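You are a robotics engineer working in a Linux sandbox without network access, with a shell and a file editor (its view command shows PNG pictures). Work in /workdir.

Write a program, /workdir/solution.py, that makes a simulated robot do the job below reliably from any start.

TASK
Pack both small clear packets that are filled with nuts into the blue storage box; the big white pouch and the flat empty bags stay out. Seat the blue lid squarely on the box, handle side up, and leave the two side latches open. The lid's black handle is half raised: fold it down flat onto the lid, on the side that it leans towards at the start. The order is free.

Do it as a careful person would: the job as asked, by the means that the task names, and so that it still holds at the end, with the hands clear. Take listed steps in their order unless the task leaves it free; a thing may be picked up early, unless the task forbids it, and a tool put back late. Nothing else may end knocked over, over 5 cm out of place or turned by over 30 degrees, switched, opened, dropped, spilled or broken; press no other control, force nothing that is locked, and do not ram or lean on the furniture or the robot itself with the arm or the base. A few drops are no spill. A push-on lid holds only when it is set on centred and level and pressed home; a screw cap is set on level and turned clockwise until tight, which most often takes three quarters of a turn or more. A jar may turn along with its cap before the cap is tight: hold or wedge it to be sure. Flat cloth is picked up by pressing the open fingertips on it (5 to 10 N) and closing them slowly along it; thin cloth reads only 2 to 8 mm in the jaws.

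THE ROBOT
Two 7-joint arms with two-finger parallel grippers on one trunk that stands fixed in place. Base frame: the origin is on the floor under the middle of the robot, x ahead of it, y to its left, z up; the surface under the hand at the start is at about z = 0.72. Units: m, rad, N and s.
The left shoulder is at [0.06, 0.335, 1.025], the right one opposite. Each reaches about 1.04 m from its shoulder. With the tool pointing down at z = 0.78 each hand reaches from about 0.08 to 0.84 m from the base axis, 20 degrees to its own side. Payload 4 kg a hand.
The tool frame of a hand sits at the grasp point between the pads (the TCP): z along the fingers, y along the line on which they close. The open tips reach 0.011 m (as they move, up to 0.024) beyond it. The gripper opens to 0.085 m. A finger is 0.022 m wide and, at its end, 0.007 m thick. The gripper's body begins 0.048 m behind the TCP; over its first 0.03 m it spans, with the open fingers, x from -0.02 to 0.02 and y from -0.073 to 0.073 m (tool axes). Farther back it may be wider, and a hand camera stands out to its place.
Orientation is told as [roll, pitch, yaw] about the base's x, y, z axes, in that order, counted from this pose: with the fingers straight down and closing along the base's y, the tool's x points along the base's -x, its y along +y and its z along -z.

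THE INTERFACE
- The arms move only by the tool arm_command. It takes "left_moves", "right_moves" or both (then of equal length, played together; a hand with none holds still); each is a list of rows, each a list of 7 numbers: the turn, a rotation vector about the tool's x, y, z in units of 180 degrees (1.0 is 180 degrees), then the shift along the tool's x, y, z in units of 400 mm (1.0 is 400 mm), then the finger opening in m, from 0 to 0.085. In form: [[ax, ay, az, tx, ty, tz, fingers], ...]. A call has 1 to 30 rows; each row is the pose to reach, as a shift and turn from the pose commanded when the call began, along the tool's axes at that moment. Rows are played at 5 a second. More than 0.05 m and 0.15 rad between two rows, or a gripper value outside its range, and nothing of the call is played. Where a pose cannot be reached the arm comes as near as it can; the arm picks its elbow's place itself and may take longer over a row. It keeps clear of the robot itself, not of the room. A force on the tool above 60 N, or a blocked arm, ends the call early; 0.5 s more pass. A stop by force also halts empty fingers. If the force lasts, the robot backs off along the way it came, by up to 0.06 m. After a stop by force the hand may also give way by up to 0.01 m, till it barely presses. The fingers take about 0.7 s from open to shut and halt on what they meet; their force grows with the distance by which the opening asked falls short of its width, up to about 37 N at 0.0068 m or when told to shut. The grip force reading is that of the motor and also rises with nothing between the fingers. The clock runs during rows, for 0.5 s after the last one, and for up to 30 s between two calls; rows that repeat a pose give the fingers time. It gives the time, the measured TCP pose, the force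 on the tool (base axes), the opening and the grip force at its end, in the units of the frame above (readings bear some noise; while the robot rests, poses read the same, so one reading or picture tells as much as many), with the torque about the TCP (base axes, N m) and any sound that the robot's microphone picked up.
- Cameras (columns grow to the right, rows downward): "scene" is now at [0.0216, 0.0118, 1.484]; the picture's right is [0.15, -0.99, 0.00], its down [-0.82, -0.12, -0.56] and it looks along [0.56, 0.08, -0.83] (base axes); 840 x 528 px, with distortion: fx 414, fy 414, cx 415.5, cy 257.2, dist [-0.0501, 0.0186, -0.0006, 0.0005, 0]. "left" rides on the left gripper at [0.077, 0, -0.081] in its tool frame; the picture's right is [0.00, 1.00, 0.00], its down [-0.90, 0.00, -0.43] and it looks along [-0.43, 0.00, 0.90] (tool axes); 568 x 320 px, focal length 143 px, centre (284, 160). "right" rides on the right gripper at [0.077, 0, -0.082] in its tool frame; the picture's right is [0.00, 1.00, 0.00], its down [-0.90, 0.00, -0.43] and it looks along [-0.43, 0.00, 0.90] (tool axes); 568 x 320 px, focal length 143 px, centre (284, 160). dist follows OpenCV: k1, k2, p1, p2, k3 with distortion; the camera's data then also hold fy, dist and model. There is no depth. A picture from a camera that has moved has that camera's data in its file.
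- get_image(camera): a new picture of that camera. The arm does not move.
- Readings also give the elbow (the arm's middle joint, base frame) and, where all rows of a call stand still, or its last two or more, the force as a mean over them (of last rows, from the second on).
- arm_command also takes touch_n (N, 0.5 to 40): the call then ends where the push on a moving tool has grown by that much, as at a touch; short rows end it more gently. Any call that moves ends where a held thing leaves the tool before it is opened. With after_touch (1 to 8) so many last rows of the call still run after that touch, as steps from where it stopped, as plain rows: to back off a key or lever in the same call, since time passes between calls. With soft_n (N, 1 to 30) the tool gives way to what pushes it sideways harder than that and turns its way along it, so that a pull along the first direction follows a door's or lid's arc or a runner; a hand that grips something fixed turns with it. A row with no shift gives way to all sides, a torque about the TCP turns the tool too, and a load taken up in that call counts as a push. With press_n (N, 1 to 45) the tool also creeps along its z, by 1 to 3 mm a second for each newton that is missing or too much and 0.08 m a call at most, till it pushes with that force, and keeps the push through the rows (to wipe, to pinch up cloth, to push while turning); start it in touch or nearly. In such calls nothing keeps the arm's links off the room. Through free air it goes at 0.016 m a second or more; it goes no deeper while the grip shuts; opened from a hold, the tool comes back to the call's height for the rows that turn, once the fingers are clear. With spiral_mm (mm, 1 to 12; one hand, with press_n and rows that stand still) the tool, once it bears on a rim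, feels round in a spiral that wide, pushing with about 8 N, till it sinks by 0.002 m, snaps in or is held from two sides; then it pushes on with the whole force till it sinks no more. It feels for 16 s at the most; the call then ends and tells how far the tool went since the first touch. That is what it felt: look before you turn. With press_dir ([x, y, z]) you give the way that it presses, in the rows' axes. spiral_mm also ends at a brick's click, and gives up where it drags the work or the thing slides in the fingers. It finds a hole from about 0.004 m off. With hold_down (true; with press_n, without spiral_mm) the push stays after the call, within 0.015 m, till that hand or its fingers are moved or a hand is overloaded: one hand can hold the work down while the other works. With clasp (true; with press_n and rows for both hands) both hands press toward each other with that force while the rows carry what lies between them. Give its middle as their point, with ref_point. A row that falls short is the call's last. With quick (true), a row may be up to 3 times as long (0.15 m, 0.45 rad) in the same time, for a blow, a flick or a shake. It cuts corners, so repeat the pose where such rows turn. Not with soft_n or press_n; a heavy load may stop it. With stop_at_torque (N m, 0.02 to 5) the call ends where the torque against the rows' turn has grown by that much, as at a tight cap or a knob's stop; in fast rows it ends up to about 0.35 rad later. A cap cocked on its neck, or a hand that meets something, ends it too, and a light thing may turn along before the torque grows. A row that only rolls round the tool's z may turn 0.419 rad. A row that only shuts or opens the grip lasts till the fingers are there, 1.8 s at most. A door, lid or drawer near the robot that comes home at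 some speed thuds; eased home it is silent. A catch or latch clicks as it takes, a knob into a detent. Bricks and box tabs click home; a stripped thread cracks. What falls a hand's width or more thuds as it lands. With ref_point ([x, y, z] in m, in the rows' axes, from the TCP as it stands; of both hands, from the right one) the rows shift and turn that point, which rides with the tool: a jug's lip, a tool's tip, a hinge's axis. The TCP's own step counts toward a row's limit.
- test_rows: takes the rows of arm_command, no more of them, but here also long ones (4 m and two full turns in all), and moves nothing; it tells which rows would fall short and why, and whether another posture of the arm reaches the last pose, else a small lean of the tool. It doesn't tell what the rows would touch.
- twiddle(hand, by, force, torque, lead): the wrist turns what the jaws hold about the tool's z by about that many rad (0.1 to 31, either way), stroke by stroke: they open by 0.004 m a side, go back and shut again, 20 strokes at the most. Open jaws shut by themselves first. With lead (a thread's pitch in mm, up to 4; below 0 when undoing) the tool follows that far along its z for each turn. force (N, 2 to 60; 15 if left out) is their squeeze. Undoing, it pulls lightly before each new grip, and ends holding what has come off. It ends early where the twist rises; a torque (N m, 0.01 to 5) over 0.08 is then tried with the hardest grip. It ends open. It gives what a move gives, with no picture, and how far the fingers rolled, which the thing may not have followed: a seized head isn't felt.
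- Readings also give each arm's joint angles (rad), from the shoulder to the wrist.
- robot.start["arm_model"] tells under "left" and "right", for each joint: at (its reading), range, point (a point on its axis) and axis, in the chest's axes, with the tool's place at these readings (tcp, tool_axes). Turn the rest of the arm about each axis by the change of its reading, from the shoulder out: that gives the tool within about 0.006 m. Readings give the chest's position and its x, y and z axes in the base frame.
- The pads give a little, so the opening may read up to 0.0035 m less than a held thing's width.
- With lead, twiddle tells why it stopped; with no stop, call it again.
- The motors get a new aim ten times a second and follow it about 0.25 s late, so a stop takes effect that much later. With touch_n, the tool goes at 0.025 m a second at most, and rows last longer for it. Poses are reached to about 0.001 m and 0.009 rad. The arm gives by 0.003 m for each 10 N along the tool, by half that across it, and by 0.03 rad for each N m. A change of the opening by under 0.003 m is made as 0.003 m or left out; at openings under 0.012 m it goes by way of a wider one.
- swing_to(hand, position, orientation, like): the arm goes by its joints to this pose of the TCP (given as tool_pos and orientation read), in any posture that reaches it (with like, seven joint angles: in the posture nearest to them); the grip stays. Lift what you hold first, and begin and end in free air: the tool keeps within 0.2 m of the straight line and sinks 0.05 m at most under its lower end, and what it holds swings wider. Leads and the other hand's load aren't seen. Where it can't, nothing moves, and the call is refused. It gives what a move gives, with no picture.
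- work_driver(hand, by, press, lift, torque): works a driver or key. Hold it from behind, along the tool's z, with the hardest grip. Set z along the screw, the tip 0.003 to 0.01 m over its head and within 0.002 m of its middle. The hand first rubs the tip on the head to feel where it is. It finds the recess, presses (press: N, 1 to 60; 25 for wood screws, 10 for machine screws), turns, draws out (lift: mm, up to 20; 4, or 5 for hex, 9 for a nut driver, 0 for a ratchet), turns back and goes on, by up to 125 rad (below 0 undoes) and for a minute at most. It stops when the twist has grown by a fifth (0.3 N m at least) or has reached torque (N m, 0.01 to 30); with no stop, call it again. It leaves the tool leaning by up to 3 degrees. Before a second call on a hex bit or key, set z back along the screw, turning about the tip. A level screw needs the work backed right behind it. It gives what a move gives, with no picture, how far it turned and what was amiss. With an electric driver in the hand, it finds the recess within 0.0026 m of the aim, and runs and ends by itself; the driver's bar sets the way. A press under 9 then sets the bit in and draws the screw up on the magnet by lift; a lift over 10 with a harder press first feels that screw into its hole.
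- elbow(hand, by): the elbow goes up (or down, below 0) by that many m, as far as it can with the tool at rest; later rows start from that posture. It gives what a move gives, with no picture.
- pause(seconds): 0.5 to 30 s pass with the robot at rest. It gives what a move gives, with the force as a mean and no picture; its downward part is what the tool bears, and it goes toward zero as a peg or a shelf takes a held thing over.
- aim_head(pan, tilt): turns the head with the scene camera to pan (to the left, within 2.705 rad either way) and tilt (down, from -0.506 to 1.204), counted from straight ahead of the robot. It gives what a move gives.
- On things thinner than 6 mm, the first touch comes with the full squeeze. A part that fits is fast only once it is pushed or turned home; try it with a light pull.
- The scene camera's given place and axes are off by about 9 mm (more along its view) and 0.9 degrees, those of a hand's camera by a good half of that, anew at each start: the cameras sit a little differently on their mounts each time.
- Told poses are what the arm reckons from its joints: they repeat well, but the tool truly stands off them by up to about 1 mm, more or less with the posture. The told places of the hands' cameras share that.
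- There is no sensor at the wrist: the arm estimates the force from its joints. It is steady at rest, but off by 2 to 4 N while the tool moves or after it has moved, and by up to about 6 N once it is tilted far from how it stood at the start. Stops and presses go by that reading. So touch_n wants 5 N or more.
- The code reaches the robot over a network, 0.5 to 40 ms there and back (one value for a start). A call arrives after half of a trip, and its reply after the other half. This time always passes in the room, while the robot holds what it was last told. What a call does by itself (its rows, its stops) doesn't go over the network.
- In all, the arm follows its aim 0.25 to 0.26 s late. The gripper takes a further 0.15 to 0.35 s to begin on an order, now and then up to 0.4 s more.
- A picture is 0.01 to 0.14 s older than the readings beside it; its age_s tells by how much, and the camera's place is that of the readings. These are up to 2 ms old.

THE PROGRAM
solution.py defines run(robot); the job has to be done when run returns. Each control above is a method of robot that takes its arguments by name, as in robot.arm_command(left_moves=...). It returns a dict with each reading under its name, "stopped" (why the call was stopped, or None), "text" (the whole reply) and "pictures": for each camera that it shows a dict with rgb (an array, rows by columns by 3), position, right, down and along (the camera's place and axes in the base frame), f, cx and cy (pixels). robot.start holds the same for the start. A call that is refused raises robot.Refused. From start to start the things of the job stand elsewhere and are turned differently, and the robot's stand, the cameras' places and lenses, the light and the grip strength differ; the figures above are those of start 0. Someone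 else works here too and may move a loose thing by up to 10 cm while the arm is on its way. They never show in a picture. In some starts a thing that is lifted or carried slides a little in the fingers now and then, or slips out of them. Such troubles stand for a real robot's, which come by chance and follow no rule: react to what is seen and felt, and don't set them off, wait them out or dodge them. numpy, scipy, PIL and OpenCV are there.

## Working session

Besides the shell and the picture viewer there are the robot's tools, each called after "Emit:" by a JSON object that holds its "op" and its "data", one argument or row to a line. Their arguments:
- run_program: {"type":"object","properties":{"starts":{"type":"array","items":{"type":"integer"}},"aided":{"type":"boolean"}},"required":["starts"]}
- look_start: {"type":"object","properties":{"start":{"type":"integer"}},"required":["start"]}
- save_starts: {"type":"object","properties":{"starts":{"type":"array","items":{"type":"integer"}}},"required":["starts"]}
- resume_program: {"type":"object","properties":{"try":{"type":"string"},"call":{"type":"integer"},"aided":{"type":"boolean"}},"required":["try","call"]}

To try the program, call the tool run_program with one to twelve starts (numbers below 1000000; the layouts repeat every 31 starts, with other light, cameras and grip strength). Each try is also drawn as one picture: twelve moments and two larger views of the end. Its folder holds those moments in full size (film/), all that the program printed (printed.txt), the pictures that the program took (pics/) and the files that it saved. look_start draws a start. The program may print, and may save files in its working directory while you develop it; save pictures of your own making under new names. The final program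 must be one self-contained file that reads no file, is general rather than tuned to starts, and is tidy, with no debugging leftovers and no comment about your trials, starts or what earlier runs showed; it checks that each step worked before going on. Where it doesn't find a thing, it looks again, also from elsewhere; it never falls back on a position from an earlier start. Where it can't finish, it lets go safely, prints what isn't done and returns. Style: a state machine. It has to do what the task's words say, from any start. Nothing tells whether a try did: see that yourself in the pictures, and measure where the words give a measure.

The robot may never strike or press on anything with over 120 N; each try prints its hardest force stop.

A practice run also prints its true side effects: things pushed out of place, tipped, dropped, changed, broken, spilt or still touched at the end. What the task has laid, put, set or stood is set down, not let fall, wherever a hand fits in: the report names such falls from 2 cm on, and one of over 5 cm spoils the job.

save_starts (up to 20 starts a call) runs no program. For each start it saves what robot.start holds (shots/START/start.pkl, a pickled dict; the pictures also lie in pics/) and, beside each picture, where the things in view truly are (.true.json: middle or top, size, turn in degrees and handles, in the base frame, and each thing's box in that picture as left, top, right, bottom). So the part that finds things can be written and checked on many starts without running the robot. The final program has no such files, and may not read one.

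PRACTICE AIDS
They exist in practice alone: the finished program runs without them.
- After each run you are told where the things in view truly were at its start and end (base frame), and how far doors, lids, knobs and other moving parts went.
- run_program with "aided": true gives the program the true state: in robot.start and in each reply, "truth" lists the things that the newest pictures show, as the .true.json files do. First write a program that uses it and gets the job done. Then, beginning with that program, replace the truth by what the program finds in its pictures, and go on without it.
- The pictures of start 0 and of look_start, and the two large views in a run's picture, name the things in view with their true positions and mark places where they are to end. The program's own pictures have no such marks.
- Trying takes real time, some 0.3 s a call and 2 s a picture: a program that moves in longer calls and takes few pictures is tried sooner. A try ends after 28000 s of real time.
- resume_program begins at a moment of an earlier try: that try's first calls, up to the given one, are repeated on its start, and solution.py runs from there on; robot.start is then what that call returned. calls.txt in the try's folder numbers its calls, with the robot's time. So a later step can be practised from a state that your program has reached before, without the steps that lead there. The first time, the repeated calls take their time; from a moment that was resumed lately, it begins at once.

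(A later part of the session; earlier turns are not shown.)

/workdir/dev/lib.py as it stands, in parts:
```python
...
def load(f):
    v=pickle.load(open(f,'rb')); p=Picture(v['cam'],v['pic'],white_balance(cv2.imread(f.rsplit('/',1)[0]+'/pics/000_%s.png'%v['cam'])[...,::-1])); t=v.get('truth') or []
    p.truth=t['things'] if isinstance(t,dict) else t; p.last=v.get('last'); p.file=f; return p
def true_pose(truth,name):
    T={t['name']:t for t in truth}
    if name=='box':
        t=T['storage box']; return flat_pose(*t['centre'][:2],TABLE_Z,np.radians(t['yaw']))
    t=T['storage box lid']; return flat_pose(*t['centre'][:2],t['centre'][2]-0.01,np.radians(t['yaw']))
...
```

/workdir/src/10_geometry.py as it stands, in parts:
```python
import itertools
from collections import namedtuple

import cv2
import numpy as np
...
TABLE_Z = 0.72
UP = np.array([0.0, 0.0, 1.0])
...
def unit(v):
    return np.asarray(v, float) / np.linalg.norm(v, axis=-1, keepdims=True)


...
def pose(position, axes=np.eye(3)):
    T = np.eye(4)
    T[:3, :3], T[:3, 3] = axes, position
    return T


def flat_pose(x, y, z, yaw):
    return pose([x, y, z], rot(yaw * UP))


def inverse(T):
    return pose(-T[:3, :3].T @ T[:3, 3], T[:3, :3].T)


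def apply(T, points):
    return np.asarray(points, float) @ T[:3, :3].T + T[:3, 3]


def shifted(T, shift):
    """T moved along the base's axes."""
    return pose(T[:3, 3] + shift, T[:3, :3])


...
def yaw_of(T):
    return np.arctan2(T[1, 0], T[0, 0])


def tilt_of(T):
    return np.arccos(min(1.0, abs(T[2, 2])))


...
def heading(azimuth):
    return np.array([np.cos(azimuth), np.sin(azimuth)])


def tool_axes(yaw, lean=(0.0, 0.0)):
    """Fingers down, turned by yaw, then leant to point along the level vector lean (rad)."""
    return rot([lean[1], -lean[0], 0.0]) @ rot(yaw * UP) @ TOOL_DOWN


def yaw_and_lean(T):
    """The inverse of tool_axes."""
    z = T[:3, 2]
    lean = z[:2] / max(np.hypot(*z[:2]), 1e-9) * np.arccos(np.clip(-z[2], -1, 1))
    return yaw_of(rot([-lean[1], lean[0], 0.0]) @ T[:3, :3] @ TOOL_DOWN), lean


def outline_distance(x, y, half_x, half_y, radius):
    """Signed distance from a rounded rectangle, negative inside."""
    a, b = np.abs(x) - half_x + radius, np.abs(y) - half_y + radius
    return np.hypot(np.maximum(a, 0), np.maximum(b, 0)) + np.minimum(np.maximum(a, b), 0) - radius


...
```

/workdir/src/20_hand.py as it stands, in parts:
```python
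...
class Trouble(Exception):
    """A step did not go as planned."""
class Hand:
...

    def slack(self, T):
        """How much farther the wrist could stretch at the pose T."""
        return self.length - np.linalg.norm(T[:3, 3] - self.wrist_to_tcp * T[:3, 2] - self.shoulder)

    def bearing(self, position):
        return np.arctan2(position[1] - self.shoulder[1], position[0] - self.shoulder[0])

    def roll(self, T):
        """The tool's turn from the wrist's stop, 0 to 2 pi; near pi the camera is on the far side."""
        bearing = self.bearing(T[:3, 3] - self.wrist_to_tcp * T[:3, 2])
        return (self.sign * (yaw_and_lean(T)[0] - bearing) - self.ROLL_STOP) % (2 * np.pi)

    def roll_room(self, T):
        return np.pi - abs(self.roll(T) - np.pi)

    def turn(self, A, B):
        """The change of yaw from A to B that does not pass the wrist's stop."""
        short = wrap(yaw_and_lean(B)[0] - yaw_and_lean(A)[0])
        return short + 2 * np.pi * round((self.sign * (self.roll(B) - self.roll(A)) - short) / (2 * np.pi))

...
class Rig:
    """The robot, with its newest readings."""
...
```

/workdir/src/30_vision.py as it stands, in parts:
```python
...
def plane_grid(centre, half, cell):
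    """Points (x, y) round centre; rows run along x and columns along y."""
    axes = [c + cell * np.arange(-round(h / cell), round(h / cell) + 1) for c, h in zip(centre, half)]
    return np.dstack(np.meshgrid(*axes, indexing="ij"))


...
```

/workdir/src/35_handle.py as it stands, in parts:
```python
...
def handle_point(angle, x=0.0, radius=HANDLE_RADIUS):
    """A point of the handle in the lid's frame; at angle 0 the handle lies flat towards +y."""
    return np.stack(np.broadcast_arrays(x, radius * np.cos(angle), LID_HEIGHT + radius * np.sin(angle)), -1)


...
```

```bash
cd /workdir && python - <<'E'
s=open('src/10_geometry.py').read()
s=s.replace("import itertools\nfrom collections import namedtuple\n","import itertools\nfrom collections import namedtuple\nfrom enum import Enum, auto\n")
s=s.replace('''def yaw_and_lean(T):''','''def leaning(azimuth, tilt):
    """Fingers leant towards the azimuth by tilt, with the camera on the upper side."""
    return tool_axes(azimuth + np.pi, tilt * heading(azimuth))


def yaw_and_lean(T):''')
open('src/10_geometry.py','w').write(s)
s=open('src/20_hand.py').read()
s=s.replace('''    def slack(self, T):
        """How much farther the wrist could stretch at the pose T."""
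        return self.length - np.linalg.norm(T[:3, 3] - self.wrist_to_tcp * T[:3, 2] - self.shoulder)
''','''    def wrist(self, T):
        return T[:3, 3] - self.wrist_to_tcp * T[:3, 2]

    def slack(self, T, shifts=0.0):
        """How much farther the wrist could stretch at the pose T, or at T moved by each of the shifts."""
        return self.length - np.linalg.norm(self.wrist(T) + shifts - self.shoulder, axis=-1)

    def drawn_in(self, T):
        """T, moved level towards the shoulder if it is too far out."""
        x, y, z = self.wrist(T) - self.shoulder
        excess = np.hypot(x, y) - np.sqrt(max((self.length - 0.008) ** 2 - z * z, 0))
        return shifted(T, -max(excess, 0) * unit([x, y, 0.0]))
''')
s=s.replace("bearing = self.bearing(T[:3, 3] - self.wrist_to_tcp * T[:3, 2])","bearing = self.bearing(self.wrist(T))")
open('src/20_hand.py','w').write(s)
E
cat > src/50_planning.py <<'E'
# ---------------------------------------------------------------- planning

WIDE = 0.085               # openings of the fingers
PACKET_GRIP = 0.03
PACKET_RELEASE = 0.065
HANDLE_OPENING = 0.035
MIN_SLACK = 0.012          # how far from full stretch an arm stays
MIN_ROLL_ROOM = 0.3        # how far from its stop a wrist stays
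BOX_FLOOR = 0.005
BOX_LATCHES = (0.168, 0.036, 0.005)
SEAT_HEIGHT = 0.113        # of the seated lid's foot above the box's foot

Grip = namedtuple("Grip", "cost hand held target")    # held: the thing's pose in the tool's frame


def tip_reach(opening):
    """How far the fingertips stand out beyond the TCP."""
    return np.interp(opening, [0.0, 0.03, 0.05, 0.085], [0.024, 0.023, 0.0195, 0.011])


def block_edges(low, high, step=0.018):
    axes = [np.linspace(a, b, int((b - a) / step) + 2) for a, b in zip(low, high)]
    points = np.array(list(itertools.product(*axes)))
    return points[np.sum((points == low) | (points == high), axis=1) >= 2]


def hand_points(opening):
    """Points on the edges of blocks that hold the hand, in the tool's frame."""
    blocks = [(-0.011, 0.011, opening / 2 + 0.009, -0.02, tip_reach(opening)),       # fingers
              (-0.018, 0.018, opening / 2 + 0.03, -0.045, -0.02),                    # their links
              (-0.02, 0.02, 0.065 + 1.6 * opening ** 2, -0.095, -0.045),             # knuckles
              (-0.042, 0.042, 0.033, -0.14, -0.088),                                 # body
              (-0.058, -0.03, 0.025, -0.125, -0.081),                                # camera clamp
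              (0.06, 0.105, 0.022, -0.125, -0.073),                                  # camera
              (-0.046, 0.075, 0.045, -0.22, -0.135)]                                 # wrist
    return np.vstack([block_edges((x0, -y, z0), (x1, y, z1)) for x0, x1, y, z0, z1 in blocks])


def box_clearance(box, points):
    """The least distance of a set of points from the box's walls, rim and latches."""
    x, y, z = np.moveaxis(apply(inverse(box), points), -1, 0)
    narrowing = 0.01 + 0.0155 * np.clip(1 - z / BOX_HEIGHT, 0, 1)
    inside = -outline_distance(x, y, BOX_RIM[0] - narrowing, BOX_RIM[1] - narrowing, 0.016)
    outside = np.minimum(outline_distance(x, y, *BOX_RIM), outline_distance(x, y, *BOX_LATCHES))
    aside, above = np.maximum(inside, outside), z - BOX_HEIGHT
    return np.where(above > 0, np.hypot(above, np.maximum(aside, 0)), aside).min(-1)


def within_limits(hand, T):
    return hand.slack(T) > MIN_SLACK and hand.roll_room(T) > MIN_ROLL_ROOM


def least_tilt(hand, make_pose, slack=MIN_SLACK):
    """The first pose make_pose(tilt) that the hand reaches."""
    for tilt in np.radians(np.arange(0, 66, 2.5)):
        if hand.slack(make_pose(tilt)) > slack:
            return make_pose(tilt)
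    raise Trouble(f"a place is out of the {hand.side} hand's reach")


def plan_packet_grip(hand, packet, box, offset):
    """The tool's pose that grips a packet across its width, offset from its middle towards the camera."""
    body, plans = hand_points(WIDE), []
    for azimuth, tilt in itertools.product(yaw_of(packet) + np.array([0, np.pi]), np.radians(np.arange(-15, 41, 5))):
        axes = leaning(azimuth, tilt)
        tips = np.append(packet[:2, 3] + offset * heading(azimuth), TABLE_Z + 0.011 * abs(np.sin(tilt)))
        T = pose(tips - tip_reach(PACKET_GRIP) * axes[:, 2], axes)
        if within_limits(hand, T):
            tight = max(0.014 - box_clearance(box, apply(shifted(T, -0.01 * UP), body)), 0)
            plans.append((abs(tilt) + 0.3 * (tilt < 0) + 80 * tight + 0.2 * abs(hand.roll(T) - np.pi), T))
    if not plans:
        raise Trouble("a packet is out of reach")
    return min(plans, key=lambda plan: plan[0])[1]


def plan_release(hand, box, held, floor):
    """The tool's pose that brings a held packet closest to the height floor inside the box."""
    body = hand_points(PACKET_RELEASE)
    packet = apply(held, block_edges(-PACKET_HALF, PACKET_HALF, 0.04))
    spots = plane_grid((0, 0), (0.06, 0.04), 0.01).reshape(-1, 2)
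    spots = np.column_stack([spots, np.zeros(len(spots))]) @ box[:3, :3].T
    best_cost, best = np.inf, None
    for tilt, swing in itertools.product(np.radians(np.arange(0, 56, 5)), np.radians(np.arange(-75, 76, 15))):
        axes = leaning(hand.bearing(box[:3, 3]) + swing, tilt)
        for fall in np.arange(0, 0.045, 0.004):
            cost = fall + 0.015 * tilt + 0.002 * abs(swing)
            T = pose(np.append(box[:2, 3], floor + PACKET_HALF[2] + fall) - axes @ held[:3, 3], axes)
            shifts = spots[hand.slack(T, spots) > MIN_SLACK]
            lowest = min(apply(T, body)[:, 2].min() + 0.002, apply(T, packet)[:, 2].min() + 0.01)
            if cost > best_cost or lowest < floor:
                continue
            shifts = shifts[box_clearance(box, apply(T, packet) + shifts[:, None]) > 0.003]
            if len(shifts):
                clearance = box_clearance(box, apply(T, body) + shifts[:, None])
                costs = cost + 0.6 * np.maximum(0.015 - clearance, 0) + 0.03 * np.linalg.norm(shifts, axis=1)
                costs[clearance < 0.006] = np.inf
                if costs.min() < best_cost:
                    best_cost, best = costs.min(), shifted(T, shifts[np.argmin(costs)])
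    if best is None:
        raise Trouble("the hand cannot reach into the box")
    return best


def handle_grips(angle):
    """Poses of the tool in the lid's frame that grip the handle's bar, each with a cost."""
    body, grips = hand_points(HANDLE_OPENING), []
    for tilt in np.radians(np.arange(0, 56, 5)):
        for azimuth, flip in itertools.product(np.radians(np.arange(0, 360 if tilt else 1, 15)), (-1, 1)):
            z = np.append(np.sin(tilt) * heading(azimuth), -np.cos(tilt))
            y = flip * unit(np.cross([1.0, 0.0, 0.0], z))
            T = pose(handle_point(angle) - 0.006 * z, np.column_stack([np.cross(y, z), y, z]))
            camera_height = apply(T, [0.077, 0.0, -0.081])[2]
            if apply(T, body)[:, 2].min() > LID_HEIGHT + 0.001 and camera_height > 0.09:
                grips.append((tilt + 0.2 * abs(z[1]) - 2 * (camera_height - 0.13), T))
    return grips


def plan_lid_grips(hands, lid, angle, box, targets):
    """Ways to take the lid by its handle and set it down at one of the targets, best first."""
    body, plans = hand_points(HANDLE_OPENING), []
    for (cost, grip), hand in itertools.product(handle_grips(angle), hands):
        start = lid @ grip
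        if not within_limits(hand, start):
            continue
        for target in targets:
            end = target @ grip
            if within_limits(hand, end) and hand.slack(end, 0.03 * UP) > MIN_SLACK:
                approach = np.vstack([body, body - [0, 0, 0.04]])
                if box_clearance(box, apply(start, approach)) > 0.012:
                    stretch = max(0.03 - min(hand.slack(start), hand.slack(end)), 0)
                    plans.append(Grip(cost + 0.06 * abs(hand.turn(start, end)) + 4 * stretch, hand, inverse(grip), target))
    return sorted(plans, key=lambda plan: plan.cost)


def seats_on(box):
    return [box @ flat_pose(0, 0, SEAT_HEIGHT, yaw) for yaw in (0, np.pi)]


E
cd dev && cat >> lib.py <<'E'
class FakeRobot:
    def __init__(self,s): self.start=pickle.load(open(f'/workdir/shots/{s}/start.pkl','rb')); self.truth=json.load(open(f'/workdir/shots/{s}/pics/000_scene.true.json'))['things']
E
cat > t12.py <<'E'
from lib import *
for s in range(31):
    rb=FakeRobot(s); rig=Rig(rb); L,R=rig.hands; box=true_pose(rb.truth,'box'); lid=true_pose(rb.truth,'lid'); t0=time.time()
    out='%2d box %.2f %.2f %4.0f|'%(s,*box[:2,3],np.degrees(yaw_of(box)))
    for t in sorted([t for t in rb.truth if t['name']=='nut packet'],key=lambda t:t['centre'][0]):
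        P=flat_pose(*t['centre'][:2],0.73,np.radians(t['yaw']+90))
        for off in (0,0.015):
            G=plan_packet_grip(L,P,box,off); held=inverse(G)@P
            if off==0: out+=' g%2.0f r%.1f c%2.0f'%(np.degrees(tilt_of(G)),L.roll(G),min(99,1000*box_clearance(box,apply(G,hand_points(WIDE)))))
            try:
                T=plan_release(L,box,held,0.725); out+=' [f%2.0f t%2.0f c%2.0f]'%(1000*((T@held)[2,3]-0.735),np.degrees(tilt_of(T)),1000*box_clearance(box,apply(T,hand_points(PACKET_RELEASE))))
            except Trouble: out+=' [none]'
    t1=time.time()
    a=np.radians(55)
    d=plan_lid_grips(rig.hands,lid,a,box,seats_on(box))
    st=[flat_pose(0.42,-0.05,0.72,yaw_of(x)) for x in seats_on(box)]
    f=plan_lid_grips(rig.hands,lid,a,box,st); g=plan_lid_grips(rig.hands,f[0].target,a,box,seats_on(box)) if f else []
    desc=lambda p:'%s t%2.0f c%.2f'%(p[0].hand.side[0],np.degrees(tilt_of(p[0].held)),p[0].cost) if p else 'none'
    print(out,'| direct',desc(d),'| stage',desc(f),'then',desc(g),'%.1fs %.1fs'%((t1-t0)/4,(time.time()-t1)/3))
E
python t12.py
```

```text
 0 box 0.86 0.12 -164| g 0 r2.3 c99 [f 8 t20 c 8] [f 8 t20 c 8] g10 r3.8 c13 [f 0 t20 c 7] [f 0 t25 c 9] | direct l t30 c0.54 | stage r t 0 c0.04 then l t30 c0.49 0.1s 0.1s
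 1 box 0.81 0.10   98| g 0 r2.5 c99 [f 4 t15 c12] [f 4 t15 c14] g15 r3.8 c23 [f 0 t15 c11] [f 0 t20 c15] | direct r t30 c0.65 | stage r t30 c0.65 then l t15 c0.29 0.1s 0.1s
 2 box 0.85 0.12  102| g 0 r4.5 c99 [f 8 t20 c 8] [f 8 t20 c 8] g20 r3.7 c20 [f 0 t20 c 7] [f 8 t20 c 8] | direct l t55 c1.03 | stage r t 5 c0.16 then l t20 c0.40 0.1s 0.1s
 3 box 0.89 0.09  -90| g 0 r3.7 c99 [f44 t35 c 7] [f24 t35 c 9] g 0 r3.7 c34 [f44 t35 c 7] [f24 t35 c 9] | direct none | stage r t25 c0.47 then l t30 c0.59 0.2s 0.0s
 4 box 0.87 0.10  180| g 0 r2.3 c99 [f12 t25 c10] [f12 t25 c 7] g30 r3.8 c23 [f 0 t30 c 9] [f 0 t25 c 7] | direct r t45 c0.82 | stage r t10 c0.27 then l t30 c0.49 0.1s 0.1s
 5 box 0.97 0.13  177| g 0 r4.4 c99 [none] [none] g 0 r3.6 c49 [none] [none] | direct none | stage r t50 c0.88 then l t45 c0.76 0.2s 0.0s
 6 box 0.90 0.11  -84| g 0 r3.3 c99 [f40 t45 c 7] [f24 t35 c 8] g 0 r3.7 c86 [f40 t45 c 7] [f24 t35 c 8] | direct none | stage r t15 c0.38 then l t30 c0.78 0.2s 0.1s
 7 box 0.75 0.09  -90| g 0 r1.6 c99 [f 0 t 0 c10] [f 0 t 5 c 9] g30 r4.0 c22 [f 4 t15 c13] [f 4 t20 c14] | direct none | stage r t30 c0.59 then l t 5 c0.09 0.1s 0.1s
 8 box 0.75 0.14  -90| g 0 r2.8 c99 [f 0 t 0 c11] [f 0 t 0 c11] g30 r3.9 c22 [f 4 t15 c13] [f 4 t20 c16] | direct r t30 c0.68 | stage r t 5 c0.15 then l t10 c0.19 0.1s 0.1s
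 9 box 0.89 0.12  169| g 0 r2.5 c99 [f16 t30 c 8] [f16 t30 c10] g 0 r3.7 c15 [f16 t30 c 8] [f 8 t30 c 9] | direct none | stage r t 0 c0.07 then l t30 c0.49 0.1s 0.1s
10 box 0.80 0.14  -90| g 0 r1.7 c99 [f 0 t10 c11] [f 0 t10 c11] g30 r3.8 c22 [f 4 t15 c14] [f 4 t20 c16] | direct none | stage r t50 c0.89 then l t20 c0.38 0.1s 0.1s
11 box 0.80 0.14  -90| g 0 r2.1 c99 [f 0 t10 c11] [f 0 t10 c11] g30 r3.8 c22 [f 4 t15 c14] [f 4 t20 c16] | direct r t30 c0.64 | stage r t20 c0.41 then l t10 c0.21 0.1s 0.1s
12 box 0.75 0.09  -90| g 0 r2.8 c99 [f 0 t 5 c 9] [f 0 t 5 c 9] g30 r4.0 c22 [f 4 t15 c13] [f 4 t20 c14] | direct r t20 c0.44 | stage r t 5 c0.20 then l t 5 c0.10 0.1s 0.1s
13 box 0.75 0.24  -90| g 0 r2.4 c99 [f 0 t 5 c11] [f 0 t 5 c10] g30 r3.6 c22 [f 4 t15 c14] [f 4 t20 c15] | direct l t50 c0.95 | stage r t35 c0.83 then l t 5 c0.12 0.1s 0.1s
14 box 0.75 0.19  -90| g 0 r2.3 c99 [f 0 t 0 c11] [f 0 t 0 c11] g30 r3.8 c22 [f 4 t15 c14] [f 4 t20 c17] | direct r t40 c0.86 | stage r t20 c0.41 then l t 0 c0.00 0.1s 0.1s
15 box 0.89 0.09   10| g 0 r4.5 c99 [f16 t35 c 9] [f16 t30 c 8] g 5 r3.8 c21 [f16 t35 c 8] [f12 t35 c 9] | direct r t50 c0.88 | stage r t35 c0.61 then l t30 c0.52 0.1s 0.1s
16 box 0.92 0.18   -3| g 0 r2.7 c99 [f16 t35 c 7] [f16 t35 c 8] g15 r3.8 c20 [f16 t40 c 7] [f 8 t35 c 6] | direct none | stage r t25 c0.65 then l t35 c0.55 0.2s 0.0s
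17 box 0.90 0.12  -39| g 0 r2.7 c99 [f16 t35 c 8] [f16 t35 c11] g 0 r3.7 c54 [f16 t35 c 8] [f16 t35 c11] | direct none | stage r t25 c0.55 then l t35 c0.56 0.1s 0.0s
18 box 0.75 0.09  -90| g 0 r4.7 c99 [f 0 t 5 c 9] [f 0 t 5 c 9] g30 r4.0 c22 [f 4 t15 c13] [f 4 t20 c14] | direct r t20 c0.48 | stage r t 0 c0.08 then l t15 c0.27 0.1s 0.1s
19 box 0.75 0.19  -90| g 0 r2.3 c99 [f 0 t 0 c11] [f 0 t 0 c11] g30 r3.8 c22 [f 4 t15 c14] [f 4 t20 c17] | direct l t50 c0.93 | stage r t20 c0.46 then l t 0 c-0.00 0.1s 0.1s
20 box 0.84 0.06    2| g 0 r3.9 c99 [f 8 t20 c 8] [f 8 t20 c10] g25 r3.9 c22 [f 0 t20 c 9] [f 8 t20 c10] | direct r t35 c0.68 | stage r t20 c0.51 then l t25 c0.44 0.1s 0.1s
21 box 0.90 0.12    6| g 0 r2.8 c99 [f16 t35 c 7] [f16 t30 c 7] g 0 r3.7 c22 [f16 t35 c 7] [f16 t30 c 7] | direct none | stage r t 5 c0.21 then l t35 c0.58 0.1s 0.1s
22 box 0.94 0.16  -17| g 0 r2.6 c99 [f24 t45 c 6] [f24 t45 c 8] g 0 r3.7 c64 [f24 t45 c 6] [f24 t45 c 8] | direct none | stage r t30 c0.55 then l t40 c0.63 0.2s 0.0s
23 box 0.89 0.16  176| g 0 r2.6 c99 [f12 t25 c 6] [f16 t30 c10] g 0 r3.7 c15 [f12 t25 c 6] [f 8 t30 c 9] | direct l t35 c0.70 | stage r t 5 c0.19 then l t30 c0.48 0.1s 0.1s
24 box 0.75 0.14  -90| g 0 r4.1 c99 [f 0 t 0 c11] [f 0 t 0 c11] g30 r3.9 c22 [f 4 t15 c13] [f 4 t20 c16] | direct l t30 c0.57 | stage r t 0 c0.00 then l t10 c0.19 0.1s 0.1s
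25 box 0.75 0.14  -90| g 0 r3.1 c99 [f 0 t 0 c11] [f 0 t 0 c11] g30 r3.9 c22 [f 4 t15 c13] [f 4 t20 c16] | direct l t25 c0.44 | stage r t 0 c0.00 then l t 5 c0.07 0.1s 0.1s
26 box 0.85 0.08  -86| g 0 r1.6 c99 [f16 t30 c 8] [f12 t25 c12] g10 r3.8 c14 [f12 t30 c 7] [f 0 t25 c 6] | direct none | stage r t20 c0.44 then l t30 c0.60 0.1s 0.1s
27 box 0.87 0.12   97| g 0 r2.8 c99 [f24 t25 c 7] [f12 t25 c 6] g 5 r3.7 c18 [f12 t30 c 7] [f12 t35 c10] | direct none | stage r t45 c1.03 then l t25 c0.48 0.1s 0.0s
28 box 0.88 0.12  -14| g 0 r2.0 c99 [f12 t25 c11] [f12 t25 c 7] g30 r3.8 c27 [f 0 t30 c 9] [f12 t25 c 7] | direct l t35 c0.69 | stage r t 0 c0.11 then l t30 c0.46 0.1s 0.1s
29 box 0.75 0.14  -90| g 0 r2.8 c99 [f 0 t 0 c11] [f 0 t 0 c11] g30 r3.9 c22 [f 4 t15 c13] [f 4 t20 c16] | direct none | stage r t20 c0.50 then l t10 c0.19 0.1s 0.1s
30 box 0.75 0.09  -90| g 0 r2.1 c99 [f 0 t 5 c 9] [f 0 t 5 c 9] g30 r4.0 c22 [f 4 t15 c13] [f 4 t20 c14] | direct r t30 c0.56 | stage r t25 c0.51 then l t 5 c0.10 0.1s 0.1s
```

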